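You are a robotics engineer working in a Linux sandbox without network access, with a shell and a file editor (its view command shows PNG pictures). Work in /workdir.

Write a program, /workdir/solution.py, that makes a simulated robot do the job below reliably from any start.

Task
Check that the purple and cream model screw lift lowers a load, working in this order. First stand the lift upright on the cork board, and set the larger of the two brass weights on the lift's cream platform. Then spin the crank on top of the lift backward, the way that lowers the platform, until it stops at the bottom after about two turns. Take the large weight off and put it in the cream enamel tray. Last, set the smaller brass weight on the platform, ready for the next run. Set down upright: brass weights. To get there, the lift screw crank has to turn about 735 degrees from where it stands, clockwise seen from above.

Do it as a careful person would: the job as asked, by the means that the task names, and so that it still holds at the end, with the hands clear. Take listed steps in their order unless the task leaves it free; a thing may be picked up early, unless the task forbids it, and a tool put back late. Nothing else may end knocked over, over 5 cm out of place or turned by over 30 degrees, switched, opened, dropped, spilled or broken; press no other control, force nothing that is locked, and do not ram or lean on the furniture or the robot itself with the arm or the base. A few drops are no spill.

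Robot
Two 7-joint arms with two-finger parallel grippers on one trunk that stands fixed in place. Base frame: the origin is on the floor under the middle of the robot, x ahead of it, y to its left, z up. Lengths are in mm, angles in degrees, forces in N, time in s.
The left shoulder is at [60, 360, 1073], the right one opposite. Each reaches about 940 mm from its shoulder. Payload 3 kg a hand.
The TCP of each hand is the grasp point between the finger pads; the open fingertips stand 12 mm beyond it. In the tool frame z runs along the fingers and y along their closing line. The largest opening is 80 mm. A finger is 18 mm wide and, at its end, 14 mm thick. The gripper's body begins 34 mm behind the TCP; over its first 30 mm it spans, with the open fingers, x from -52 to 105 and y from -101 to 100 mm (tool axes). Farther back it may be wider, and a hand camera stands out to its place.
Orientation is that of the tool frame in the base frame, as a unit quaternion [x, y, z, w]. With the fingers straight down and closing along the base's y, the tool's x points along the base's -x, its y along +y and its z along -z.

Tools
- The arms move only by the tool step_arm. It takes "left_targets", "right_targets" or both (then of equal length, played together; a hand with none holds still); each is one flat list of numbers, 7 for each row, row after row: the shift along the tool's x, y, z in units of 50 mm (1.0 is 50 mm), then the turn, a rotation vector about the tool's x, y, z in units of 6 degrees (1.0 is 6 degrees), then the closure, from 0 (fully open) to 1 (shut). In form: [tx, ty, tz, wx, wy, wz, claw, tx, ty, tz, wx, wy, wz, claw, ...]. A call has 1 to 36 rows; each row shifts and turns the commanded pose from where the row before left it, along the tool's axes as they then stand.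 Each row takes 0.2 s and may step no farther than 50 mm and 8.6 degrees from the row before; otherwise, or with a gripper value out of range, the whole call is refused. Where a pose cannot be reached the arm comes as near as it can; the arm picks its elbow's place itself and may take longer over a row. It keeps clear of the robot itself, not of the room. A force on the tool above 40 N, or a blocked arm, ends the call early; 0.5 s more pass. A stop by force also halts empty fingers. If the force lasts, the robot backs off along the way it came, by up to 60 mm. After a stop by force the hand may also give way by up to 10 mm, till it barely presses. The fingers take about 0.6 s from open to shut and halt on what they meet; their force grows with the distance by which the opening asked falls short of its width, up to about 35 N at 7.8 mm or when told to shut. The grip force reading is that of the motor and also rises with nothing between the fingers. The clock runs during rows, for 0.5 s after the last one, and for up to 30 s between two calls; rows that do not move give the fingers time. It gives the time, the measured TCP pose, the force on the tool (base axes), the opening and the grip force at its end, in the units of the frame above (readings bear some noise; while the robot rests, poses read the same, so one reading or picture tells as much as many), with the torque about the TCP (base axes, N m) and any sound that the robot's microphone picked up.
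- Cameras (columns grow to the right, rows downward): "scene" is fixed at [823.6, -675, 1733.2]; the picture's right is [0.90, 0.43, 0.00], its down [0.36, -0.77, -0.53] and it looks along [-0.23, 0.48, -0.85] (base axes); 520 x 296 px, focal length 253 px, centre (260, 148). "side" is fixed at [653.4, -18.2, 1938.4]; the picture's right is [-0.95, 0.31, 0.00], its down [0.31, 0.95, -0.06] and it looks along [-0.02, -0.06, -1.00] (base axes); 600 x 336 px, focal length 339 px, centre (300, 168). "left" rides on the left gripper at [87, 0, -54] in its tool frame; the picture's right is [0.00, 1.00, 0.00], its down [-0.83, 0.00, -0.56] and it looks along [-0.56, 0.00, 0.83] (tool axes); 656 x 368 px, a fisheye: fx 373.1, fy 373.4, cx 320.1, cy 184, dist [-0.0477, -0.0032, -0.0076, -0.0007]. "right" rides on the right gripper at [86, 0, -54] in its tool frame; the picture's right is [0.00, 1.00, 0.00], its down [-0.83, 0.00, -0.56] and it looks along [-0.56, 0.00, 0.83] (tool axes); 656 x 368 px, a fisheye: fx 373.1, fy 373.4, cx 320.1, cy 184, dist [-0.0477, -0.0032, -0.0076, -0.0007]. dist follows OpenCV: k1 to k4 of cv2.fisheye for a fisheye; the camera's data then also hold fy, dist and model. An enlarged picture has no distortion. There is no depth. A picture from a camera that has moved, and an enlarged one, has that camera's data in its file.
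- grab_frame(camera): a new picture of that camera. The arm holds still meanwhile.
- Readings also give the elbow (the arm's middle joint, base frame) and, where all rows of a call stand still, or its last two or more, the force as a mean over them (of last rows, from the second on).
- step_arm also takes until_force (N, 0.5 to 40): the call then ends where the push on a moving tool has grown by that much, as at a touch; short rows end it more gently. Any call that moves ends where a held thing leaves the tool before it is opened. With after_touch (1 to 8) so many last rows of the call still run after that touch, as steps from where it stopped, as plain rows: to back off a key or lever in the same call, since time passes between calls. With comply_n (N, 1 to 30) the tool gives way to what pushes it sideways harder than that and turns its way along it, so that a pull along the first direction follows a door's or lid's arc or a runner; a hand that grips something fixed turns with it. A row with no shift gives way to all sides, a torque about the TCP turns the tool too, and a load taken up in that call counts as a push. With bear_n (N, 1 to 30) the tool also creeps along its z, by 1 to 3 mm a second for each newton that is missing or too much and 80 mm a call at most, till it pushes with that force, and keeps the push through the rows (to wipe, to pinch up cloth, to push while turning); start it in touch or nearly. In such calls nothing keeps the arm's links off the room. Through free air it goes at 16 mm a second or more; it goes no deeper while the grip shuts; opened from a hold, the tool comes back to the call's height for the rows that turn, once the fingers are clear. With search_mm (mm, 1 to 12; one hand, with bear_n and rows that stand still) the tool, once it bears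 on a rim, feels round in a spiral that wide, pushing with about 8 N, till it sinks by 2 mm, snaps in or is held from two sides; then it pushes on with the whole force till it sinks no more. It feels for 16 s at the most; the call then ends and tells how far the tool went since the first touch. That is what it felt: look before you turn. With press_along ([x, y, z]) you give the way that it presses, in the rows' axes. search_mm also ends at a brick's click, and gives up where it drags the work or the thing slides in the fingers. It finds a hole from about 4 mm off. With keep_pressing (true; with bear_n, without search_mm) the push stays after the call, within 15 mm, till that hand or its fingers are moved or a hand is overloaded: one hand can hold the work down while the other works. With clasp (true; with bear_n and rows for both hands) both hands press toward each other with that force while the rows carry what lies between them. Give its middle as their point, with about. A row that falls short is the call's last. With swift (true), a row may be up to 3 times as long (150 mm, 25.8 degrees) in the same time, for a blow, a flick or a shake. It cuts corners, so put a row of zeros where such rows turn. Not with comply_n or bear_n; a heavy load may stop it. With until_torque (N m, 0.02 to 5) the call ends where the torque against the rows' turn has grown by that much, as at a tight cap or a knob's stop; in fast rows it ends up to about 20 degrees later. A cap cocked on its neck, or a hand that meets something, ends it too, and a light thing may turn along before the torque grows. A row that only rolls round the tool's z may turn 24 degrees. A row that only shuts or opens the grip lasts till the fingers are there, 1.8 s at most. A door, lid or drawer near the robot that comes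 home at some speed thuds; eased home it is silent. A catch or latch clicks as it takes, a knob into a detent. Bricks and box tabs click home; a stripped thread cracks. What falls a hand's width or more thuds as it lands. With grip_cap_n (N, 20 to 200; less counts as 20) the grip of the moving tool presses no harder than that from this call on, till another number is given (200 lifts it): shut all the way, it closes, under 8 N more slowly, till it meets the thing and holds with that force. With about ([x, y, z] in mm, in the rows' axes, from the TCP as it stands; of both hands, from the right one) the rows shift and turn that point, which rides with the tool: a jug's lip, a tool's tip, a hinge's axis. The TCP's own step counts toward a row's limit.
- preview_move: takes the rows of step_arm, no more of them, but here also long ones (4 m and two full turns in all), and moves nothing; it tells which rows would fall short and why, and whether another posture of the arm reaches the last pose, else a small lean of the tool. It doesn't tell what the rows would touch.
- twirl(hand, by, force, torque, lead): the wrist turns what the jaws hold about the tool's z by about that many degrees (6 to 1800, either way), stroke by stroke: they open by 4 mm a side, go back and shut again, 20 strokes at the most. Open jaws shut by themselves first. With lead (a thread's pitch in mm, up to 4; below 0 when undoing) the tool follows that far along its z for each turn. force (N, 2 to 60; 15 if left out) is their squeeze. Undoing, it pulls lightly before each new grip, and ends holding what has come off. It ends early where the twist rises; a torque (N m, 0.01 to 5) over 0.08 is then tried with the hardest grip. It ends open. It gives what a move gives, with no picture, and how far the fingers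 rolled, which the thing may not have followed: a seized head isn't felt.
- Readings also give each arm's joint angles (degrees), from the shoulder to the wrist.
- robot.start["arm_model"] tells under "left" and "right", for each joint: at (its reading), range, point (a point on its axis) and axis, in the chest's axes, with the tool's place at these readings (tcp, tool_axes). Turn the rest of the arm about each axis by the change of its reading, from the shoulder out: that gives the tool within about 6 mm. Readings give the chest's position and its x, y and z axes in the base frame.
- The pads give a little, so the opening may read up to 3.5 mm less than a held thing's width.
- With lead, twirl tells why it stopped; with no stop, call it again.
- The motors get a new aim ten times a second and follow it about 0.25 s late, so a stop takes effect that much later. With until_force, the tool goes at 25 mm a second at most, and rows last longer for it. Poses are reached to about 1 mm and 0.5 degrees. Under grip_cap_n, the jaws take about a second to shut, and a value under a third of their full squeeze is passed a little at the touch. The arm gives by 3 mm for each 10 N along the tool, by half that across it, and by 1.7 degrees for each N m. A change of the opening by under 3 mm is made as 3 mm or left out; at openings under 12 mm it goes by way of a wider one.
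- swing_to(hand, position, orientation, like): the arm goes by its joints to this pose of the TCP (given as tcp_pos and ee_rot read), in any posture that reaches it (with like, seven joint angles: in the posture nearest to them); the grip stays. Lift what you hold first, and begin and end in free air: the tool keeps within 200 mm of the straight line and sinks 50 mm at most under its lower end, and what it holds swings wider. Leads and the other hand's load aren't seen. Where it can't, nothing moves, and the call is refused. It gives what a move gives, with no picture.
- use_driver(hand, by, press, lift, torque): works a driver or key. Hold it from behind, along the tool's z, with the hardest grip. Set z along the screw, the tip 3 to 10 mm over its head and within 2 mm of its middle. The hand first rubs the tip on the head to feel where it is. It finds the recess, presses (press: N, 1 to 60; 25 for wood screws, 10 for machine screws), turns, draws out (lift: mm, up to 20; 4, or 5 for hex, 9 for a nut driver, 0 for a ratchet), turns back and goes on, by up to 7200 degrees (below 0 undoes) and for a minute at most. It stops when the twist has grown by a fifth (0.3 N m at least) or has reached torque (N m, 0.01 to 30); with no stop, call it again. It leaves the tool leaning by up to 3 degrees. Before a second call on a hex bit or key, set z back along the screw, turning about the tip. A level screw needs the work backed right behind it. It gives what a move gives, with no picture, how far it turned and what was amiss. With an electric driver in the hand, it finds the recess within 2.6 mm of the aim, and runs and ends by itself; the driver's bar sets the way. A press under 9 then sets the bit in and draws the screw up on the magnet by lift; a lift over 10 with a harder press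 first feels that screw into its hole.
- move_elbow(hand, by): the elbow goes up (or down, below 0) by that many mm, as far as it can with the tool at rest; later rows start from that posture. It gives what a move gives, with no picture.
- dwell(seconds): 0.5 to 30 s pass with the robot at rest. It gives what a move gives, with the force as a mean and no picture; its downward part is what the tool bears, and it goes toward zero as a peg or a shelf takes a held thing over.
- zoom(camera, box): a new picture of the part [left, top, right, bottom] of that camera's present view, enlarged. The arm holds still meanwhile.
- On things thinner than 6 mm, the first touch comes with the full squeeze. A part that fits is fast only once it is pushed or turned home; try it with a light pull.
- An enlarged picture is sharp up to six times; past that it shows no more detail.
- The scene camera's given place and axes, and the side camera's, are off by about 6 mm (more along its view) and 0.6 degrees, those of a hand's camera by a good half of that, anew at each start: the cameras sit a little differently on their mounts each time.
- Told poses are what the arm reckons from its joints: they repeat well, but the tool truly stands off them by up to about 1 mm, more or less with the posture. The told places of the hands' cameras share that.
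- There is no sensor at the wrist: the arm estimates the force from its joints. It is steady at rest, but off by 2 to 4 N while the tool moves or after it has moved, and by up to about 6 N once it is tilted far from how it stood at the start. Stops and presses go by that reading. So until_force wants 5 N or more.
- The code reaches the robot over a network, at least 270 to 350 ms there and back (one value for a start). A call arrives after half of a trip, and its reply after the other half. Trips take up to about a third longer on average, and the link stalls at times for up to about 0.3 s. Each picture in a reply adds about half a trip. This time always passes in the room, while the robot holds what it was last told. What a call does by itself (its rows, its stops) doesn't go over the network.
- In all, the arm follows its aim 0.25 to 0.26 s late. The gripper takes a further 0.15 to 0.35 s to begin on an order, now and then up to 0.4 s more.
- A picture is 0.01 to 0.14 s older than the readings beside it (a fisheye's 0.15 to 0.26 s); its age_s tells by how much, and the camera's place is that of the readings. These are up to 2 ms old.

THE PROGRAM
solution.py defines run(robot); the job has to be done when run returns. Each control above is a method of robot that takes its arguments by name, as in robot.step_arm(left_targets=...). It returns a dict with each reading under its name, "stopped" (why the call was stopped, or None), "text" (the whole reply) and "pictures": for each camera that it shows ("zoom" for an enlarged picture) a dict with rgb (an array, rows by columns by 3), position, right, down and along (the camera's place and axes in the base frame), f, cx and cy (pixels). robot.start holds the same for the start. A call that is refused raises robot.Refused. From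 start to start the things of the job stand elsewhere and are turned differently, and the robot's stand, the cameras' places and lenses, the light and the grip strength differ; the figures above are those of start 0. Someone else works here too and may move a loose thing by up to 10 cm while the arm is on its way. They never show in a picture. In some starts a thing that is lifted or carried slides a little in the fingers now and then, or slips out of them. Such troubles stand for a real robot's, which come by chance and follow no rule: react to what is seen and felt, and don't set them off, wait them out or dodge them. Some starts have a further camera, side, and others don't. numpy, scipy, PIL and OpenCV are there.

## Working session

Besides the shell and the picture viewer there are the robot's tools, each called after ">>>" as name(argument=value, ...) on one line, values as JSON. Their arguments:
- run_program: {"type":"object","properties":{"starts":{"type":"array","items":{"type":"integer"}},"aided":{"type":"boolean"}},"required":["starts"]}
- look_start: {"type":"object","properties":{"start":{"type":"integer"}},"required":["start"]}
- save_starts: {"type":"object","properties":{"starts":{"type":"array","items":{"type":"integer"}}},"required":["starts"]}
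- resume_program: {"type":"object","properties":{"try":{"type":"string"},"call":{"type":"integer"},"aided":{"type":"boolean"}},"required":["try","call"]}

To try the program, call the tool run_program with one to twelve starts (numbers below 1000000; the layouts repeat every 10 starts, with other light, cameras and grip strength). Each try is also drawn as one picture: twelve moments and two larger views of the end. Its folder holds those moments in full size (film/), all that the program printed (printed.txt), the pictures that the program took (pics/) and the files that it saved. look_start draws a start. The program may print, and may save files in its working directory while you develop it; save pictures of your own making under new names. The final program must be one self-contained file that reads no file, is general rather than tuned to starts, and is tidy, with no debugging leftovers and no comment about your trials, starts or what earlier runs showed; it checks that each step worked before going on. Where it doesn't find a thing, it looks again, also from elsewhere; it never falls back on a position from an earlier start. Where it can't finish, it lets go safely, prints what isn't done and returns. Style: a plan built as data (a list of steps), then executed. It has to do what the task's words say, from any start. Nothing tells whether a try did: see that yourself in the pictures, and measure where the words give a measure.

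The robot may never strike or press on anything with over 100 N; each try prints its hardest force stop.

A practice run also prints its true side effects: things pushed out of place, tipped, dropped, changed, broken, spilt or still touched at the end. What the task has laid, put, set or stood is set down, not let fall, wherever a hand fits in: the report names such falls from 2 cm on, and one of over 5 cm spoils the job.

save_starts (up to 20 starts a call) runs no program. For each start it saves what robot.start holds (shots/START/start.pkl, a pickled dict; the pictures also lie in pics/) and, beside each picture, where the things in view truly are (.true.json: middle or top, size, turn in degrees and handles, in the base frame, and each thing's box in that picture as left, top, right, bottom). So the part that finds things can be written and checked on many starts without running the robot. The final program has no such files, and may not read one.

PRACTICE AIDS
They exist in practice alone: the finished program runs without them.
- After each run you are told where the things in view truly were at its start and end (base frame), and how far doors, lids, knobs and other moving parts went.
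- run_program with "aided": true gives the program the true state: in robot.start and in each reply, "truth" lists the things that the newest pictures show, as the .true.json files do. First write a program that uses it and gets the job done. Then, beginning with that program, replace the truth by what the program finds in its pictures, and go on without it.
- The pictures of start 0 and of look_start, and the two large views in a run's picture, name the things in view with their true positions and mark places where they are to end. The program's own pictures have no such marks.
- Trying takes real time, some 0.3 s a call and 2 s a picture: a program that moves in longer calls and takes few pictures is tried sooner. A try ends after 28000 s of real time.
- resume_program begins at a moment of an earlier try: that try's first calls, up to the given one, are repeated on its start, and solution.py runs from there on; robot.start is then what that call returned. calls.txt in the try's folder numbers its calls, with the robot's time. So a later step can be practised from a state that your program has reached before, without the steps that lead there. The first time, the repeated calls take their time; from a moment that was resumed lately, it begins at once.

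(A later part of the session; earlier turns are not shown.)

```bash
cd /workdir && ls -la . dev runs && cat dev/p1_base.py
```

```text
.:
total 48
drwxr-xr-x  8 agent agent  4096 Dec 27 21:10 .
drwxr-xr-x 22 root  root   4096 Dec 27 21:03 ..
drwxr-xr-x  2 agent agent  4096 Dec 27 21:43 dev
drwxr-xr-x  2 agent agent  4096 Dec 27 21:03 pics
drwxr-xr-x 14 agent agent  4096 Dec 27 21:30 runs
drwxr-xr-x 22 agent agent  4096 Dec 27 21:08 shots
-rw-r--r--  1 agent agent 15642 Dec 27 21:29 solution.py
drwxr-xr-x  3 agent agent  4096 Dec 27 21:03 start0
drwxr-xr-x  2 agent agent  4096 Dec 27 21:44 tmp

dev:
total 92
drwxr-xr-x 2 agent agent  4096 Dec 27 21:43 .
drwxr-xr-x 8 agent agent  4096 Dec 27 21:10 ..
-rw-r--r-- 1 agent agent  1297 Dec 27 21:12 cam.py
-rw-r--r-- 1 agent agent  1356 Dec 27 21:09 e1.py
-rw-r--r-- 1 agent agent  2223 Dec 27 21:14 e2.py
-rw-r--r-- 1 agent agent  7854 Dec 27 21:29 e3.py
-rw-r--r-- 1 agent agent   543 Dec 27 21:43 load.py
-rw-r--r-- 1 agent agent   329 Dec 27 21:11 mont.py
-rw-r--r-- 1 agent agent  3130 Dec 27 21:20 p1_base.py
-rw-r--r-- 1 agent agent 16045 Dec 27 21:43 p2_sight.py
-rw-r--r-- 1 agent agent  4658 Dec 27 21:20 p3_arm.py
-rw-r--r-- 1 agent agent   595 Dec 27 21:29 sheet.py
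-rw-r--r-- 1 agent agent   825 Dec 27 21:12 t1.py
-rw-r--r-- 1 agent agent  2716 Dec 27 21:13 t2.py
-rw-r--r-- 1 agent agent   778 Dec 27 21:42 t3.py
-rw-r--r-- 1 agent agent   893 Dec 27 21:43 t4.py
-rw-r--r-- 1 agent agent  2406 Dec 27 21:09 xlib.py

runs:
total 56
drwxr-xr-x 14 agent agent 4096 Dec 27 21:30 .
drwxr-xr-x  8 agent agent 4096 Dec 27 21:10 ..
drwxr-xr-x  4 agent agent 4096 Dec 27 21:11 002_start0
drwxr-xr-x  4 agent agent 4096 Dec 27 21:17 003_start2
drwxr-xr-x  4 agent agent 4096 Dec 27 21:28 004_start2
drwxr-xr-x  4 agent agent 4096 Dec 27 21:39 005_start1
drwxr-xr-x  4 agent agent 4096 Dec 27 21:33 005_start10
drwxr-xr-x  4 agent agent 4096 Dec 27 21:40 005_start3
drwxr-xr-x  4 agent agent 4096 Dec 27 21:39 005_start4
drwxr-xr-x  4 agent agent 4096 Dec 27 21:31 005_start5
drwxr-xr-x  4 agent agent 4096 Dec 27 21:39 005_start6
drwxr-xr-x  4 agent agent 4096 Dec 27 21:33 005_start7
drwxr-xr-x  4 agent agent 4096 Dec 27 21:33 005_start8
drwxr-xr-x  4 agent agent 4096 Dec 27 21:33 005_start9
"""Test run of the model screw lift.

The left hand stands the lift on the cork board. The right hand loads it, cranks it down in short
strokes, and changes the weights. Lengths are in mm, angles in degrees, forces in N.
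"""
import itertools
from typing import NamedTuple

import cv2
import numpy as np
from scipy.optimize import least_squares, minimize
from scipy.spatial.transform import Rotation

UP = np.array([0.0, 0.0, 1.0])


class Setback(Exception):
    """An action did not come out as planned; its step may be tried again."""


# ---------------------------------------------------------------- geometry

def vec(*values):
    return np.array(values, float)


def turn_z(angle):
    c, s = np.cos(np.radians(angle)), np.sin(np.radians(angle))
    return np.array([[c, -s, 0], [s, c, 0], [0, 0, 1]])


def heading(angle):
    return turn_z(angle)[:, 0]


def bearing(vector):
    return float(np.degrees(np.arctan2(vector[1], vector[0])))


def wrap(angle, around=0.0):
    return (angle - around + 180) % 360 - 180 + around


def gap(a, b):
    """Horizontal distance of two points."""
    return float(np.hypot(a[0] - b[0], a[1] - b[1]))


def grid(*axes):
    return np.array(list(itertools.product(*axes)), float)


def rectangle(length, width, z=0.0, y=0.0):
    return np.array([[i * length / 2, y + j * width / 2, z] for i, j in ((-1, -1), (1, -1), (1, 1), (-1, 1))])


class Place(NamedTuple):
    """Where a thing stands: the middle of its foot, and its turn about the vertical."""
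    at: np.ndarray
    yaw: float = 0.0

    def world(self, points):
        return np.asarray(points, float) @ turn_z(self.yaw).T + self.at

    def local(self, points):
        return (np.asarray(points, float) - self.at) @ turn_z(self.yaw)


class Box(NamedTuple):
    """An upright block in a thing's own frame, from its lowest to its highest corner."""
    low: tuple
    high: tuple

    def distance(self, points):
        outside = np.maximum(np.subtract(self.low, points), np.subtract(points, self.high))
        return np.linalg.norm(np.maximum(outside, 0), axis=-1) + np.minimum(outside.max(axis=-1), 0)

    def points(self, spacing):
        return grid(*(np.linspace(a, b, int((b - a) / spacing) + 2) for a, b in zip(self.low, self.high)))


class Pose(NamedTuple):
    """A hand's pose with a level closing line: the fingers lean by tilt from straight down toward yaw."""
    at: np.ndarray
    yaw: float
    tilt: float

    @property
    def axes(self):
        c, s = np.cos(np.radians(self.tilt)), np.sin(np.radians(self.tilt))
        return turn_z(self.yaw) @ np.array([[-c, 0, s], [0, 1, 0], [-s, 0, -c]])

    def moved(self, shift):
        return self._replace(at=self.at + shift)

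    def backed(self, distance):
        return self.moved(-distance * self.axes[:, 2])

    def at_height(self, z):
        return self._replace(at=vec(self.at[0], self.at[1], z))

    def turned(self, angle, centre):
        return Pose(centre + turn_z(angle) @ (self.at - centre), self.yaw + angle, self.tilt)

    def toward(self, other, part):
        return Pose(*(a + (b - a) * part for a, b in zip(self, other)))
```

```bash
cd /workdir && cat dev/p2_sight.py
```

```text
# ---------------------------------------------------------------- the things
# Each is given in its own frame. The lift's x runs along its bridge, its y from platform to mast.

HOLE_PITCH = 12.7
BASE_SIZE, BASE_TOP = (140.0, 114.0), 13.0
MAST_Y, MAST_TOP, MAST_HALF_WIDTH, MAST_DEPTH = 37.0, 141.0, 39.0, 25.4
DECK_Y, DECK_SIZE, DECK_LOWEST = -11.3, 63.5, 21.7
SCREW_LEAD = 8.0
CRANK_Z, CRANK_RADIUS, CRANK_WIDTH = 151.0, 34.0, 12.7   # at the bottom stop it points along x
KNOB_TOP, KNOB_WIDTH = 177.0, 12.0
BOARD_SIZE, BOARD_TOP = (240.0, 200.0), 8.0
TRAY_SIZE, TRAY_FLOOR, TRAY_RIM = (150.0, 100.0), 3.0, 25.0


def prism(outline, low, high):
    return np.vstack([outline + low * UP, outline + high * UP])


def cylinder(width, low, high):
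    return prism(np.array([heading(angle) * width / 2 for angle in range(0, 360, 15)]), low, high)


class Weight(NamedTuple):
    name: str
    width: float
    shoulder: float
    height: float

    def shape(self, lying=False):
        parts = [cylinder(self.width, 0, self.shoulder), cylinder(6, self.shoulder, self.height),
                 cylinder(12, self.height - 7, self.height)]
        if lying:
            parts = [part[:, [2, 0, 1]] + vec(-self.shoulder, 0, self.width) / 2 for part in parts]
        return [(part, 1) for part in parts]


LARGE = Weight("large weight", 32.0, 28.0, 41.0)
SMALL = Weight("small weight", 25.0, 23.0, 36.0)

# A shape is a list of convex parts, back to front: 1 shows the colour sought, -1 doesn't, 0 may.
LIFT_SHAPE = [
    (prism(rectangle(*BASE_SIZE), 0, BASE_TOP), 1),
    (prism(rectangle(DECK_SIZE, DECK_SIZE, y=DECK_Y), DECK_LOWEST, 40), 0),
    (prism(rectangle(DECK_SIZE - 24, DECK_SIZE - 24, y=DECK_Y), 30, 31), -1),
    (prism(rectangle(2 * MAST_HALF_WIDTH, MAST_DEPTH, y=MAST_Y), BASE_TOP, MAST_TOP), 0),
    (rectangle(2 * MAST_HALF_WIDTH, MAST_DEPTH, MAST_TOP, MAST_Y), 1),
]
BOARD_SHAPE = [(prism(rectangle(*BOARD_SIZE), 0, BOARD_TOP), 1)]
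TRAY_SHAPE = [(np.vstack([rectangle(TRAY_SIZE[0] - 8, TRAY_SIZE[1] - 8), rectangle(*TRAY_SIZE, TRAY_RIM)]), 1)]
BASE_HOLES = grid(np.arange(-5, 6) * HOLE_PITCH, np.arange(-4, 5) * HOLE_PITCH, [BASE_TOP])
DECK_HOLES = grid(np.arange(-2, 3) * HOLE_PITCH, np.arange(-2, 3) * HOLE_PITCH + DECK_Y, [0])


# ---------------------------------------------------------------- pictures

def blur(image, sigma):
    return cv2.GaussianBlur(image, (0, 0), sigma)


def sample(image, pixels):
    """The image's values at pixels [..., (column, row)]; zero outside."""
    flat = pixels.reshape(-1, pixels.shape[-2], 2).astype(np.float32)
    values = cv2.remap(image, flat, None, cv2.INTER_LINEAR, borderValue=0)
    return values.reshape(pixels.shape[:-1] + image.shape[2:])


def ramp(value, low, high):
    """-0.5 at low or beyond, 0.5 at high or beyond."""
    return np.clip((value - low) / (high - low), 0, 1) - 0.5


class View:
    """A hand camera's picture. The mount is the camera's error in tool axes: shift, then turn."""

    def __init__(self, picture, tool_axes, mount):
        self.picture, self.tool_axes, self.mount = picture, tool_axes, mount
        self.image = np.asarray(picture["rgb"], np.float32)
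        told = np.array([picture["right"], picture["down"], picture["along"]], float).T
        self.told_axes = Rotation.from_matrix(told).as_matrix()
        self.focal = vec(picture["f"], picture.get("fy", picture["f"]))
        self.centre = vec(picture["cx"], picture["cy"])
        self.seen = picture.get("seen", np.ones(self.image.shape[:2], np.float32))
        self.wood = picture["wood"] if "wood" in picture else self.wood_colour()

    def wood_colour(self):
        logs = np.log(self.image[::3, ::3].reshape(-1, 3) + 8)
        warmth = logs[:, 0] - logs[:, 2]
        wooden = (warmth > 0.55) & (warmth < 1.5) & (logs[:, 0] > np.percentile(logs[:, 0], 35))
        return np.median(logs[wooden] if wooden.sum() > 100 else logs, axis=0)

    def camera(self, mount=None):
        mount = self.mount if mount is None else mount
        turn = Rotation.from_rotvec(self.tool_axes @ mount[3:], degrees=True).as_matrix()
        return self.picture["position"] + self.tool_axes @ mount[:3], turn @ self.told_axes

    def project(self, points, mount=None):
        position, axes = self.camera(mount)
        local = (points - position) @ axes
        aside = np.linalg.norm(local[..., :2], axis=-1, keepdims=True) + 1e-9
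        angle = np.minimum(np.arctan2(aside, local[..., 2:]), 1.4)
        if self.picture.get("model") == "fisheye":
            radius = angle * np.polyval([*self.picture["dist"][::-1], 1], angle ** 2)
        else:
            radius = np.tan(angle)
        return self.centre + self.focal * radius * local[..., :2] / aside

    def on_level(self, pixel, z):
        """The point at height z that a pixel of an undistorted view shows."""
        position, axes = self.camera()
        ray = axes @ np.append((pixel - self.centre) / self.focal, 1)
        return position + ray * (z - position[2]) / ray[2]

    def facing(self, point, radius, scale):
        """An undistorted view centred on the point: radius mm to each side, at scale mm a pixel."""
        position, axes = self.camera()
        distance = np.linalg.norm(point - position)
        toward = (point - position) @ axes / distance
        turn = Rotation.align_vectors([toward], [UP])[0].as_matrix()
        half, focal = int(radius / scale), distance / scale
        columns, rows = np.meshgrid(*[np.arange(-half, half + 1) / focal] * 2)
        rays = np.stack([columns, rows, np.ones_like(rows)], axis=-1) @ (axes @ turn).T
        pixels = self.project(position + rays)
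        source = blur(self.image, max(0.3, 0.45 * self.focal[0] / focal))
        right, down, along = (self.told_axes @ turn).T
        picture = dict(rgb=sample(source, pixels), seen=sample(self.seen, pixels), wood=self.wood, f=focal,
                       cx=half, cy=half, position=self.picture["position"], right=right, down=down, along=along)
        return View(picture, self.tool_axes, self.mount)

    # Colour maps: 0.5 where the material shows, -0.5 where it doesn't, 0 where nothing is seen.

    def tones(self, sigma=0.8):
        """Brightness, warmth and greenness of each pixel, over those of the bench's wood."""
        red, green, blue = cv2.split((np.log(blur(self.image, sigma) + 8) - self.wood).astype(np.float32))
        return green, red - blue, 2 * green - red - blue

    def purple(self):
        _, warmth, greenness = self.tones()
        return np.minimum(ramp(greenness, -0.3, -0.5), ramp(warmth, -0.3, -0.5)) * self.seen

    def brass(self):
        brightness, _, greenness = self.tones()
        glare = self.image[..., 1] > 235
        brass = np.minimum(ramp(greenness, 0.05, 0.2), ramp(brightness, -1.8, -1.4))
        return np.where(glare, np.maximum(brass, 0), brass) * self.seen

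    def cream(self):
        brightness, warmth, greenness = self.tones()
        pale = np.minimum(ramp(warmth, -0.25, -0.5), ramp(greenness, -0.55, -0.35))
        return np.minimum(pale, ramp(brightness, -1.2, -0.8)) * self.seen

    def black(self):
        return ramp(self.tones()[0], -0.9, -1.4) * self.seen

    def cork(self):
        """Cork is darker than the wood, and speckled in all directions where wood has a grain."""
        brightness, warmth, greenness = self.tones(0.7)
        dx, dy = (np.clip(slope, -0.06, 0.06) for slope in np.gradient(brightness))
        xx, yy, xy = (blur(product, 4) for product in (dx * dx, dy * dy, dx * dy))
        speckle = np.log(np.maximum((xx + yy) / 2 - np.hypot((xx - yy) / 2, xy), 1e-9))
        brown = (warmth > -0.3) & (np.abs(greenness) < 0.3) & (brightness > -1.2) & (self.seen > 0.9)
        plain = np.percentile(speckle[brown], 30) if brown.any() else 0
        cork = 0.65 * ramp(speckle - plain, 0.3, 1.5) + 0.35 * ramp(brightness, 0.05, -0.45)
        return (np.where(brown, cork, -0.1) * self.seen).astype(np.float32)


# ---------------------------------------------------------------- finding things

class Sighting(NamedTuple):
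    score: float
    place: Place


def stencil(view, shape, place, rim):
    """Weights that give the mean over the shape less the mean over a rim of so many pixels round it."""
    mask = np.zeros(view.seen.shape, np.uint8)
    for part, value in shape:
        hull = cv2.convexHull(np.round(view.project(place.world(part)) * 8).astype(np.int32))
        cv2.fillConvexPoly(mask, hull, value + 2, shift=3)
    inside = mask == 3
    near = cv2.dilate(inside.astype(np.uint8), cv2.getStructuringElement(cv2.MORPH_ELLIPSE, (2 * rim + 1,) * 2))
    outside = (near > 0) & (mask == 0) | (mask == 1)
    return (inside / max(inside.sum(), 1) - outside / max(outside.sum(), 1)).astype(np.float32)


def match(view, colour, shape, near, yaws, play, scale, rim):
    """The best fit of a shape to a colour map, within play mm of near and at one of the yaws."""
    points = np.vstack([part for part, _ in shape])
    middle = points[:, 2].mean() * UP
    radius = np.linalg.norm(points - middle, axis=1).max() * 1.25 + rim
    close = view.facing(near + middle, radius + play, scale)
    colours, edge = colour(close), max(1, int(play / scale))
    best = Sighting(-np.inf, None)
    for yaw in yaws:
        weights = stencil(close, shape, Place(near, yaw), round(rim / scale))[edge:-edge, edge:-edge]
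        _, score, _, corner = cv2.minMaxLoc(cv2.matchTemplate(colours, weights, cv2.TM_CCORR))
        if score > best.score:
            found = close.on_level(close.centre + corner - edge, near[2] + middle[2])
            best = Sighting(score, Place(found - middle, yaw))
    return best


def locate(view, colour, shape, near, period, play, scale, rim):
    """A coarse match over all turns up to the shape's period (0 for a round one), then a fine one."""
    rough = match(view, colour, shape, near, np.arange(0, period or 1, 10), play, 2 * scale, rim).place
    for span, step in ((8, 2), (1.5, 0.5)):
        yaws = rough.yaw + np.arange(-span, span + step, step) if period else [0]
        score, rough = match(view, colour, shape, rough.at, yaws, 10 * scale, scale, rim)
    return Sighting(score, rough._replace(yaw=wrap(rough.yaw)))


def likely_spots(view, colour, z, size, count):
    """Places on the level z where a patch of that size shows the most of a colour, best first."""
    cell = 4
    xs, ys = np.arange(380, 1020, cell), np.arange(-680, 560, cell)
    points = np.stack(np.broadcast_arrays(xs[:, None], ys[None], z), axis=-1).astype(float)
    shown = sample(colour(view) + view.seen / 2, view.project(points))
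    shown = cv2.blur(shown, (int(size / cell),) * 2) - cv2.blur(shown, (int(2 * size / cell),) * 2) / 2
    spots = []
    for _ in range(count):
        _, amount, _, (column, row) = cv2.minMaxLoc(shown)
        if amount > 0.1:
            spots.append(points[row, column])
            cv2.circle(shown, (column, row), int(size / cell) + 2, 0, -1)
    return spots


def best_of(sightings):
    return max(sightings, key=lambda sighting: sighting.score, default=Sighting(0, None))


def sight_lift(view, near, play=60):
    return locate(view, View.purple, LIFT_SHAPE, near, 360, play, 1.2, 10)


def sight_board(view, near, play=60):
    return locate(view, View.cork, BOARD_SHAPE, near, 180, play, 1.5, 18)


def sight_tray(view, near, play=40):
    return locate(view, View.cream, TRAY_SHAPE, near, 180, play, 1.2, 10)


def sight_weight(view, weight, near, play=20, lying=False):
    return locate(view, View.brass, weight.shape(lying), near, 360 * lying, play, 0.35, 3)


def hole_strength(image, scale):
    """High at the middle of each dark dot the size of a hole."""
    return blur(image, 2.6 / scale) - blur(image, 1.2 / scale)


def base_holes(view, place):
    """The holes of the lift's base that the view shows: an undistorted view, the holes, their pixels."""
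    scale = 0.5
    close = view.facing(place.at + BASE_TOP * UP, 105, scale)
    red, green, blue = cv2.split(close.image)
    purple = blur(close.purple(), 3 / scale) > 0
    strength = hole_strength(blue - 0.7 * green, scale) / (blur(blue, 4 / scale) + 8)
    peaks = (strength == cv2.dilate(strength, np.ones((13, 13)))) & (strength > 0.035) & purple
    rows, columns = np.nonzero(peaks[1:-1, 1:-1])
    rows, columns = rows + 1, columns + 1
    if len(rows) == 0:
        return close, BASE_HOLES[:0], np.zeros((0, 2))
    dots = np.stack([columns, rows], axis=1).astype(float)
    for axis, (down, right) in enumerate(((0, 1), (1, 0))):
        before, at, after = (strength[rows + k * down, columns + k * right] for k in (-1, 0, 1))
        dots[:, axis] += (before - after) / np.minimum(2 * (before - 2 * at + after), -1e-9)
    expected = close.project(place.world(BASE_HOLES))
    for tolerance in (5.0, 2.5, 1.2):
        distances = np.linalg.norm(expected[:, None] - dots[None], axis=2)
        paired = distances.min(axis=1) < tolerance / scale
        pixels = dots[distances.argmin(axis=1)][paired]
        if paired.sum() >= 8:
            warp, _ = cv2.findHomography(BASE_HOLES[paired, :2], pixels, cv2.LMEDS)
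            if warp is not None:
                expected = cv2.perspectiveTransform(BASE_HOLES[None, :, :2], warp)[0]
    return close, BASE_HOLES[paired], pixels


def fit_lift(sets, guess, calibrate):
    """The lift's place from sets of base holes, with the camera's mount if asked, and the misfit in pixels."""
    mount = sets[0][0].mount
    mount_spread = vec(4, 4, 4, 0.4, 0.4, 0.4)

    def misfits(x):
        place, trial = Place(x[:3], x[3]), x[4:] if calibrate else mount
        errors = [(view.project(place.world(holes), trial) - pixels).ravel() for view, holes, pixels in sets]
        return np.concatenate(errors + [3 * trial / mount_spread])

    start = [*guess.at, guess.yaw] + (list(mount) if calibrate else [])
    fit = least_squares(misfits, start, loss="soft_l1", f_scale=3)
    return Place(fit.x[:3], wrap(fit.x[3])), fit.x[4:] if calibrate else mount, np.sqrt(np.mean(fit.fun[:-6] ** 2))


def deck_height(view, lift):
    """The platform's height over the lift's foot, from its holes and its cream face."""
    scale = 0.5
    close = view.facing(lift.world([0, DECK_Y, 35]), 75, scale)
    strength = np.minimum(hole_strength(close.tones()[0], scale), 0.25)
    cream = close.cream()
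    heights = np.arange(DECK_LOWEST - 4, DECK_LOWEST + 40, 0.25)
    holes = sample(strength, close.project(lift.world(DECK_HOLES + heights[:, None, None] * UP))).mean(axis=1)
    face = [(cream * stencil(close, [(rectangle(DECK_SIZE, DECK_SIZE, z, DECK_Y), 1)], lift, 8)).sum()
            for z in heights[::4]]
    return float(heights[np.argmax(8 * holes + np.interp(heights, heights[::4], face))])


def crank_angle(view, lift):
    """The crank's angle from the lift's x, from 0 to 360, by its cream arm and black knob."""
    pivot = lift.world([0, MAST_Y, 0])
    close = view.facing(pivot + (CRANK_Z + 10) * UP, 65, 0.5)
    cream, black = close.cream(), close.black()
    arm = rectangle(CRANK_RADIUS, CRANK_WIDTH, CRANK_Z) + [CRANK_RADIUS / 2, 0, 0]
    knob = cylinder(KNOB_WIDTH, CRANK_Z, KNOB_TOP) + [CRANK_RADIUS, 0, 0]

    def score(angle):
        place = Place(pivot, lift.yaw + angle)
        return ((cream * stencil(close, [(arm, 1), (knob, 0)], place, 5)).sum()
                + 0.7 * (black * stencil(close, [(knob, 1)], place, 5)).sum())

    rough = max(range(0, 360, 5), key=score)
    angle = max(rough + np.arange(-5, 5.5, 0.5), key=score)
    return angle % 360, score(angle)


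def sight_held_weight(view, weight, foot):
    """Where a held weight's foot is, given where it would be had it not slid."""
    close = view.facing(foot, 55, 0.5)
    brass, ahead = close.brass(), heading(bearing(foot - view.camera()[0]))
    shifts = [forward * ahead - drop * UP for forward in (-6, -3, 0, 3, 6) for drop in np.arange(-6, 30, 1.0)]
    return best_of(Sighting((brass * stencil(close, weight.shape(), Place(foot + shift), 6)).sum(), Place(foot + shift))
                   for shift in shifts)
```

```bash
cd /workdir && cat dev/p3_arm.py && cat dev/e3.py
```

```text
# ---------------------------------------------------------------- arms

FULL_OPENING = 80.0
FULL_STRETCH = 719.0                    # shoulder to wrist
WRIST_BACK, WRIST_ASIDE = 207.0, 88.0   # the wrist's place behind the TCP and beside the tool's axis
HAND_CAMERA_AT = vec(87, 0, -54)
HAND_CAMERA_ALONG = vec(-0.56, 0, 0.83)


class Arm:
    """One arm: its latest readings, its reach, and moves along lists of poses."""

    def __init__(self, robot, side):
        self.robot, self.side = robot, side
        model = robot.start["arm_model"][side]
        self.shoulder = np.add(robot.start["chest position"], model["point"][0])
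        roll = np.sign(model["axis"][6][2]) * np.array(model["range"][6])
        self.roll_range = roll.min(), roll.max()
        self.reading = robot.start
        self.asked_opening = FULL_OPENING
        self.yaw = 0.0

    def read(self, name):
        return self.reading[f"{self.side}_{name}"]

    @property
    def axes(self):
        return Rotation.from_quat(self.read("ee_rot")).as_matrix()

    @property
    def pose(self):
        axes = self.axes
        yaw = wrap(bearing(axes[:, 1]) - 90, self.yaw)
        tilt = np.degrees(np.arctan2(axes[:, 2] @ heading(yaw), -axes[2, 2]))
        return Pose(vec(*self.read("tcp_pos")), yaw, float(tilt))

    def azimuth(self, point):
        return bearing(point - self.shoulder)

    def stretch(self, pose):
        """The least distance from shoulder to wrist that the pose needs."""
        along = pose.axes[:, 2]
        offset = pose.at - WRIST_BACK * along - self.shoulder
        ahead = offset @ along
        return float(np.hypot(ahead, np.linalg.norm(offset - ahead * along) - WRIST_ASIDE))

    def roll_room(self, pose):
        """About how far the last joint stays from its limits."""
        roll = pose.yaw - self.azimuth(pose.backed(WRIST_BACK).at)
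        return min(roll - self.roll_range[0], self.roll_range[1] - roll)

    def rows(self, poses):
        at, axes, rows = vec(*self.read("tcp_pos")), self.axes, []
        for pose in poses:
            shift = (pose.at - at) @ axes / 50
            turn = Rotation.from_matrix(axes.T @ pose.axes).as_rotvec(degrees=True) / 6
            rows += [*shift, *turn, 1 - self.asked_opening / FULL_OPENING]
            at, axes = pose.at, pose.axes
        return {f"{self.side}_targets": [float(value) for value in rows]}

    def path(self, waypoints, step, turn):
        """Poses from here through the waypoints, no more than step and turn apart."""
        poses = [self.pose]
        for goal in waypoints:
            start = poses[-1]
            count = max(np.linalg.norm(goal.at - start.at) / step,
                        np.hypot(goal.yaw - start.yaw, goal.tilt - start.tilt) / turn)
            count = max(1, int(np.ceil(count - 1e-6)))
            poses += [start.toward(goal, k / count) for k in range(1, count + 1)]
        return poses[1:]

    def reaches(self, waypoints):
        poses = self.path(waypoints, 1000, 120)
        return "fall short" not in self.robot.preview_move(**self.rows(poses))["text"]

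    def move(self, *waypoints, step=40, turn=7.5, **options):
        """Goes through the waypoints, and tells why it was stopped, if it was."""
        poses = self.path(waypoints, step, turn)
        while poses:
            part, poses = poses[:36], poses[36:]
            yaw = self.pose.yaw
            self.reading = self.robot.step_arm(**self.rows(part), **options)
            if self.reading["stopped"]:
                at = self.pose.at
                self.yaw = min([p for p in part], key=lambda p: np.linalg.norm(p.at - at) + abs(wrap(p.yaw - self.pose.yaw))).yaw
                return self.reading["stopped"]
            self.yaw = part[-1].yaw
            if poses and not self.is_at(part[-1]):
                return "the arm fell short"
        return None

    def is_at(self, pose, tolerance=4):
        turn = Rotation.from_matrix(self.axes.T @ pose.axes).magnitude()
        return np.linalg.norm(self.pose.at - pose.at) < tolerance and np.degrees(turn) < 3

    def go(self, *waypoints, **options):
        stopped = self.move(*waypoints, **options)
        if stopped or not self.is_at(waypoints[-1]):
            raise Setback(f"the {self.side} hand did not arrive: {stopped or 'out of reach'}")

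    def set_opening(self, opening):
        """Opens or shuts the fingers in place, and gives the opening that they came to."""
        self.asked_opening = opening
        rows = [0, 0, 0, 0, 0, 0, 1 - opening / FULL_OPENING] * 3
        self.reading = self.robot.step_arm(**{f"{self.side}_targets": rows})
        return self.read("opening")
import pickle
def print(*a):
    open('log.txt','a').write(' '.join(str(x) for x in a)+'\n')
def run(robot):
    L, R = Arm(robot, 'left'), Arm(robot, 'right')
    T = {}; cnt = [0]
    def upd(rep):
        for t in rep.get('truth') or []:
            k = t['name'] + ('.top' if 'top' in t else ''); new = t.get('centre', t.get('top'))
            if k in T and any(w in k for w in ('lift', 'cork', 'weight', 'tray')) and 'crank' not in k and 'platform' not in k and 'deck' not in k:
                old = T[k].get('centre', T[k].get('top'))
                if np.linalg.norm(np.subtract(old, new)) > 2.5 or T[k].get('tilt') != t.get('tilt'): print('   MOVED', k, old, '->', new, t['yaw'], t.get('tilt'), 'at', cnt[0])
            T[k] = t
    def snap(arm, tag, around=None, size=0):
        if around is None: rep = robot.grab_frame(camera=arm.side)
        else:
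            ax = arm.axes; c = (around - arm.pose.at) @ ax - HAND_CAMERA_AT
            x, y, z = c[1], c @ [-.83, 0, -.56], c @ HAND_CAMERA_ALONG; r = np.hypot(x, y); th = np.arctan2(r, z)
            u, v = 320 + 373 * th * x / r, 184 + 373 * th * y / r; s = 373 * size / np.linalg.norm(c)
            rep = robot.zoom(camera=arm.side, box=[int(max(0, u - s)), int(max(0, v - s)), int(min(655, u + s)), int(min(367, v + s))])
        upd(rep); cnt[0] += 1
        p = list(rep['pictures'].values())[0]
        pickle.dump(dict(pic=p, axes=arm.axes, pose=tuple(arm.pose), side=arm.side, truth=dict(T), tag=tag, opening=arm.read('opening')), open(f's{cnt[0]:03d}_{tag}.pkl', 'wb'))
    def foot(name):
        t = T[name]; return Place(vec(*t['centre'][:2], t['foot_top_z'][0]), t['yaw'])
    def lift():
        p = foot('model screw lift'); return p
    def top(name): t = T[name + '.top']; return Place(vec(*t['top']), t['yaw'])
    def view(arm, target, off, tilt, dist):
        for t in np.arange(tilt, 50, 5):
            p = Pose(vec(0, 0, 0), arm.azimuth(target) + off, t)
            p = p._replace(at=target - p.axes @ (HAND_CAMERA_AT + dist * HAND_CAMERA_ALONG))
            if arm.stretch(p) < 695: break
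        return p
    def travel(arm, p, z=1010):
        cur = arm.pose; p = p._replace(yaw=p.yaw); h = max(z, min(cur.at[2], p.at[2]))
        arm.go(cur.at_height(max(h, cur.at[2])), p.at_height(max(h, p.at[2])), p)
    def log(arm, what, st=None):
        print(what, '|', st, np.round(arm.pose.at, 1), 'F', arm.read('contact_force'), 'T', arm.read('wrist_torque'), 'o', arm.read('opening'), arm.read('gripper_force'), 'J', np.round(arm.read('joint angles')).astype(int), 't', arm.reading['clock'])
    upd(robot.start)
    RS = Pose(vec(545, -200, 1170), 0, -5); LS = Pose(vec(545, 200, 1170), 0, -5)
    R.go(RS); snap(R, 'survey'); [snap(R, 'surveyz', foot(n + ' brass weight').at + 18 * UP, 55) for n in ('large', 'small') if n + ' brass weight' in T]; L.go(LS); snap(L, 'survey')
    for off, tilt in ((55, 10), (0, -15), (-55, 10)):
        travel(L, view(L, lift().at + 50 * UP, off, tilt, 310)); snap(L, 'lift'); snap(L, 'liftz', lift().at + 40 * UP, 125)
    board = top('cork work board')
    travel(L, view(L, board.at, 0, 0, 420)); snap(L, 'board')
    lf = lift(); best = None
    for tilt in (0, 15, 25, 35):
        for yaw in range(-90, -9, 10):
            for flip in (0, -180, 180, -360):
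                for w in (0, 360, -360):
                    at = board.at + [-15, 0, 0]; goal = Place(at, yaw); s = -1 if flip % 360 else 1
                    a = Pose(lf.world([-33, 37, 131]), lf.yaw + w + flip, s * tilt); b = Pose(goal.world([-33, 37, 131]), yaw + flip, s * tilt)
                    cost = max(0, L.stretch(a) - 680) + max(0, L.stretch(b) - 680) + max(0, 25 - L.roll_room(a)) * 3 + max(0, 25 - L.roll_room(b)) * 3 + .1 * tilt + .1 * abs(yaw + 55) + (s < 0) * 3 + .01 * abs(a.yaw - b.yaw)
                    if best is None or cost < best[0]: best = (cost, a, b)
    cost, a, b = best; print('plan', round(cost), a, b, L.stretch(a), L.stretch(b))
    L.asked_opening = 64
    travel(L, a.moved(100 * UP)); snap(L, 'lifthover'); snap(R, 'watch')
    L.go(a.moved(30 * UP), a, step=15); L.set_opening(0); log(L, 'grip lift')
    z = a.at[2] + 52
    log(L, 'carry', L.move(a.at_height(z), b.at_height(z), step=14, turn=5)); snap(L, 'liftheld'); snap(R, 'watch')
    log(L, 'down', L.move(b.moved(14 * UP), step=10)); log(L, 'touch', L.move(b.moved(-5 * UP), step=3, until_force=6))
    L.set_opening(64); L.go(L.pose.moved(60 * UP), step=20); travel(L, Pose(vec(480, 380, 1100), 0, 0)); snap(R, 'watch')
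    for off, tilt in ((50, 10), (0, -15), (-50, 10)):
        travel(R, view(R, lift().at + 50 * UP, off, tilt, 310)); snap(R, 'lift'); snap(R, 'liftz', lift().at + 40 * UP, 125)
    def deck_pose():
        d = top('lift deck'); return Pose(d.at + 20 * UP - 2 * heading(d.yaw + 90), wrap(d.yaw + 90), 22)
    def pick(name, yaw=None):
        w = foot(name); yaw = R.azimuth(w.at) if yaw is None else yaw
        R.asked_opening = 62
        travel(R, view(R, w.at + 15 * UP, yaw - R.azimuth(w.at), 0, 300)); snap(R, 'weightfar'); snap(R, 'weightfarz', w.at + 18 * UP, 60)
        g = Pose(foot(name).at + 20 * UP, yaw, 22)
        R.go(g.backed(110)); snap(R, 'weightnear')
        g = Pose(foot(name).at + 20 * UP, yaw, 22)
        R.go(g.backed(40), g, step=15); R.set_opening(0); log(R, 'grip ' + name)
        log(R, 'up', R.move(g.moved(20 * UP), step=10)); snap(R, 'held')
    def put(p, z):
        front = p.moved(-90 * heading(p.yaw))
        log(R, 'carry', R.move(R.pose.at_height(z), front.at_height(z), p.at_height(z), step=16, turn=6)); snap(R, 'held')
        if R.read('opening') < 5: raise Setback('lost')
        log(R, 'down', R.move(p.moved(12 * UP), step=10)); log(R, 'touch', R.move(p.moved(-4 * UP), step=2.5, until_force=6))
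        R.set_opening(R.read('opening') + 14); R.go(R.pose.backed(110), step=20); snap(R, 'placed')
    def see_lift(tag):
        travel(R, view(R, lift().at + 95 * UP, wrap(lift().yaw + 90) - R.azimuth(lift().at), -10, 290)); snap(R, tag); snap(R, tag + 'z', lift().at + 85 * UP, 130)
        print('   crank', T['lift screw crank']['now'], T['model screw lift']['centre'], T['model screw lift']['yaw'])
    try:
        if 'large brass weight' not in T or 'small brass weight' not in T: upd(robot.grab_frame(camera='scene'))
        pick('large brass weight'); put(deck_pose(), 840); see_lift('loaded')
        for part in (350, 350, 400):
            c = T['lift screw crank']; lf = lift(); piv = vec(*c['pivot'][:2], lf.at[2] + 172)
            ang = lf.yaw + c['now']; todo = min(part, c['now'] + 3); n = int(np.ceil(todo / 62)); s = todo / n
            az = R.azimuth(piv); tilt = 35 if gap(piv, R.shoulder) < 830 else 45
            R.asked_opening = 40
            for k in range(n):
                g = Pose(piv + 34 * heading(ang), az + s / 2, tilt)
                if k == 0: travel(R, g.moved(45 * UP), 960); R.go(g, step=12)
                else: R.go(g)
                R.set_opening(0); o = R.read('opening')
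                g = R.pose; st = R.move(*[g.turned(-s * j / 10, piv) for j in range(1, 11)]); 
                if k in (0, n - 1) or st or abs(o - 12) > 1.5: log(R, 'stroke', st)
                R.set_opening(36); ang -= s
            R.go(R.pose.moved(45 * UP), step=20); print('   expected', c['now'] - todo); see_lift('cranked')
        pick('large brass weight', wrap(lift().yaw + 90)); R.go(R.pose.moved(-90 * heading(R.pose.yaw)), step=16)
        tr = top('enamel parts tray'); put(Pose(tr.at + 20 * UP, R.azimuth(tr.at), 22), 835)
        travel(R, view(R, tr.at, 0, 0, 300)); snap(R, 'tray')
        pick('small brass weight'); put(deck_pose(), 835); see_lift('done')
    except Setback as e:
        print('SETBACK', e); R.set_opening(50); R.move(R.pose.moved(100 * UP)); upd(robot.grab_frame(camera='scene'))
    travel(R, RS); snap(R, 'survey')
```

```bash
cd /workdir && cat dev/load.py dev/t4.py dev/sheet.py dev/mont.py
```

```text
import pickle,glob,time,sys,os
src=''.join(open(f'/workdir/dev/{n}.py').read() for n in ('p1_base','p2_sight'))
exec(compile(src,'sol','exec'))
np.set_printoptions(precision=1,suppress=True,linewidth=200)
def ld(f,mount=None):
    d=pickle.load(open(f,'rb')); d['view']=View(d['pic'],d['axes'],np.zeros(6) if mount is None else mount); return d
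def tp(d,name):
    T=d['truth']
    if name in T: t=T[name]; return Place(vec(*t['centre'][:2],t['foot_top_z'][0]),t['yaw'])
    t=T[name+'.top']; return Place(vec(*t['top'][:2],760),t['yaw']+1.2)
exec(open('/workdir/dev/load.py').read())
mounts={}
for run in sorted(glob.glob('runs/00[45]_start*')):
    for side in ('left','right'):
        ds=[d for d in map(ld,sorted(glob.glob(run+'/*_liftz.pkl'))) if d['side']==side]
        if not ds: continue
        t=tp(ds[-1],'model screw lift'); t0=time.time(); sets=[]; sc=[]
        for d in ds:
            s=sight_lift(d['view'],t.at+[12,-15,0]); sets.append(base_holes(d['view'],s.place)); sc.append(round(s.score,2))
        p,m,e=fit_lift(sets,s.place,True); mounts[run,side]=m
        out=[]
        for d in ds:
            d['view'].mount=m; a,q=crank_angle(d['view'],p); out.append(f"{deck_height(d['view'],p):.1f}/{a:.1f}({q:.2f})")
        print(run[-7:],side[0],sc,[len(x[1]) for x in sets],'err',p.at-t.at,round(wrap(p.yaw-t.yaw),1),'m',m,'e%.2f'%e,*out,'%.1fs'%(time.time()-t0))
pickle.dump(mounts,open('tmp/mounts.pkl','wb'))
import sys,pickle,glob,cv2,numpy as np
from PIL import Image
out,cols,h=sys.argv[1],int(sys.argv[2]),int(sys.argv[3]); ims=[]
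for f in sys.argv[4:]:
    d=pickle.load(open(f,'rb')); im=d['pic']['rgb']; s=h/im.shape[0]
    im=cv2.resize(im,None,fx=s,fy=s,interpolation=cv2.INTER_AREA).copy(); cv2.putText(im,f.split('_start')[-1][:-4],(3,14),0,.45,(0,255,0)); ims.append(im)
w=max(i.shape[1] for i in ims); W=np.zeros((h*((len(ims)+cols-1)//cols),w*cols,3),np.uint8)
for k,i in enumerate(ims): W[h*(k//cols):h*(k//cols)+i.shape[0],w*(k%cols):w*(k%cols)+i.shape[1]]=i
Image.fromarray(W).save(out)
import sys
from PIL import Image
out, cols = sys.argv[1], int(sys.argv[2])
ims=[Image.open(f).convert('RGB') for f in sys.argv[3:]]
w=max(i.width for i in ims); h=max(i.height for i in ims)
rows=(len(ims)+cols-1)//cols
W=Image.new('RGB',(w*cols,h*rows))
for k,i in enumerate(ims): W.paste(i,(w*(k%cols),h*(k//cols)))
W.save(out)
```

```bash
cd /workdir && ls runs/005_start9 runs/005_start1 | head -120 | tr '\n' ' '; python dev/sheet.py tmp/a.png 3 300 runs/005_start{1,3,4,6,7,9}/s001_survey.pkl runs/005_start{1,3,4}/s00[3-4]_survey.pkl
```

```text
runs/005_start1: calls.txt film film.png log.txt pics printed.txt s001_survey.pkl s002_surveyz.pkl s003_surveyz.pkl s004_survey.pkl s005_lift.pkl s006_liftz.pkl s007_lift.pkl s008_liftz.pkl s009_lift.pkl s010_liftz.pkl s011_board.pkl s012_lifthover.pkl s013_watch.pkl s014_liftheld.pkl s015_watch.pkl s016_watch.pkl s017_lift.pkl s018_liftz.pkl s019_lift.pkl s020_liftz.pkl s021_lift.pkl s022_liftz.pkl s023_weightfar.pkl s024_weightfarz.pkl s025_weightnear.pkl s026_held.pkl s027_held.pkl s028_placed.pkl s029_loaded.pkl s030_loadedz.pkl s031_cranked.pkl s032_crankedz.pkl s033_cranked.pkl s034_crankedz.pkl s035_cranked.pkl s036_crankedz.pkl s037_weightfar.pkl s038_weightfarz.pkl s039_weightnear.pkl s040_held.pkl s041_held.pkl s042_placed.pkl s043_tray.pkl s044_weightfar.pkl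 s045_weightfarz.pkl s046_weightnear.pkl s047_held.pkl s048_held.pkl s049_placed.pkl s050_done.pkl s051_donez.pkl s052_survey.pkl solution.py  runs/005_start9: calls.txt film film.png log.txt pics printed.txt s001_survey.pkl s002_surveyz.pkl s003_surveyz.pkl s004_survey.pkl s005_lift.pkl s006_liftz.pkl s007_lift.pkl s008_liftz.pkl s009_lift.pkl s010_liftz.pkl s011_board.pkl s012_lifthover.pkl s013_watch.pkl s014_liftheld.pkl s015_watch.pkl s016_watch.pkl s017_lift.pkl s018_liftz.pkl s019_lift.pkl s020_liftz.pkl s021_lift.pkl s022_liftz.pkl s023_weightfar.pkl s024_weightfarz.pkl s025_weightnear.pkl s026_held.pkl s027_held.pkl s028_placed.pkl s029_loaded.pkl s030_loadedz.pkl s031_survey.pkl solution.py 
```

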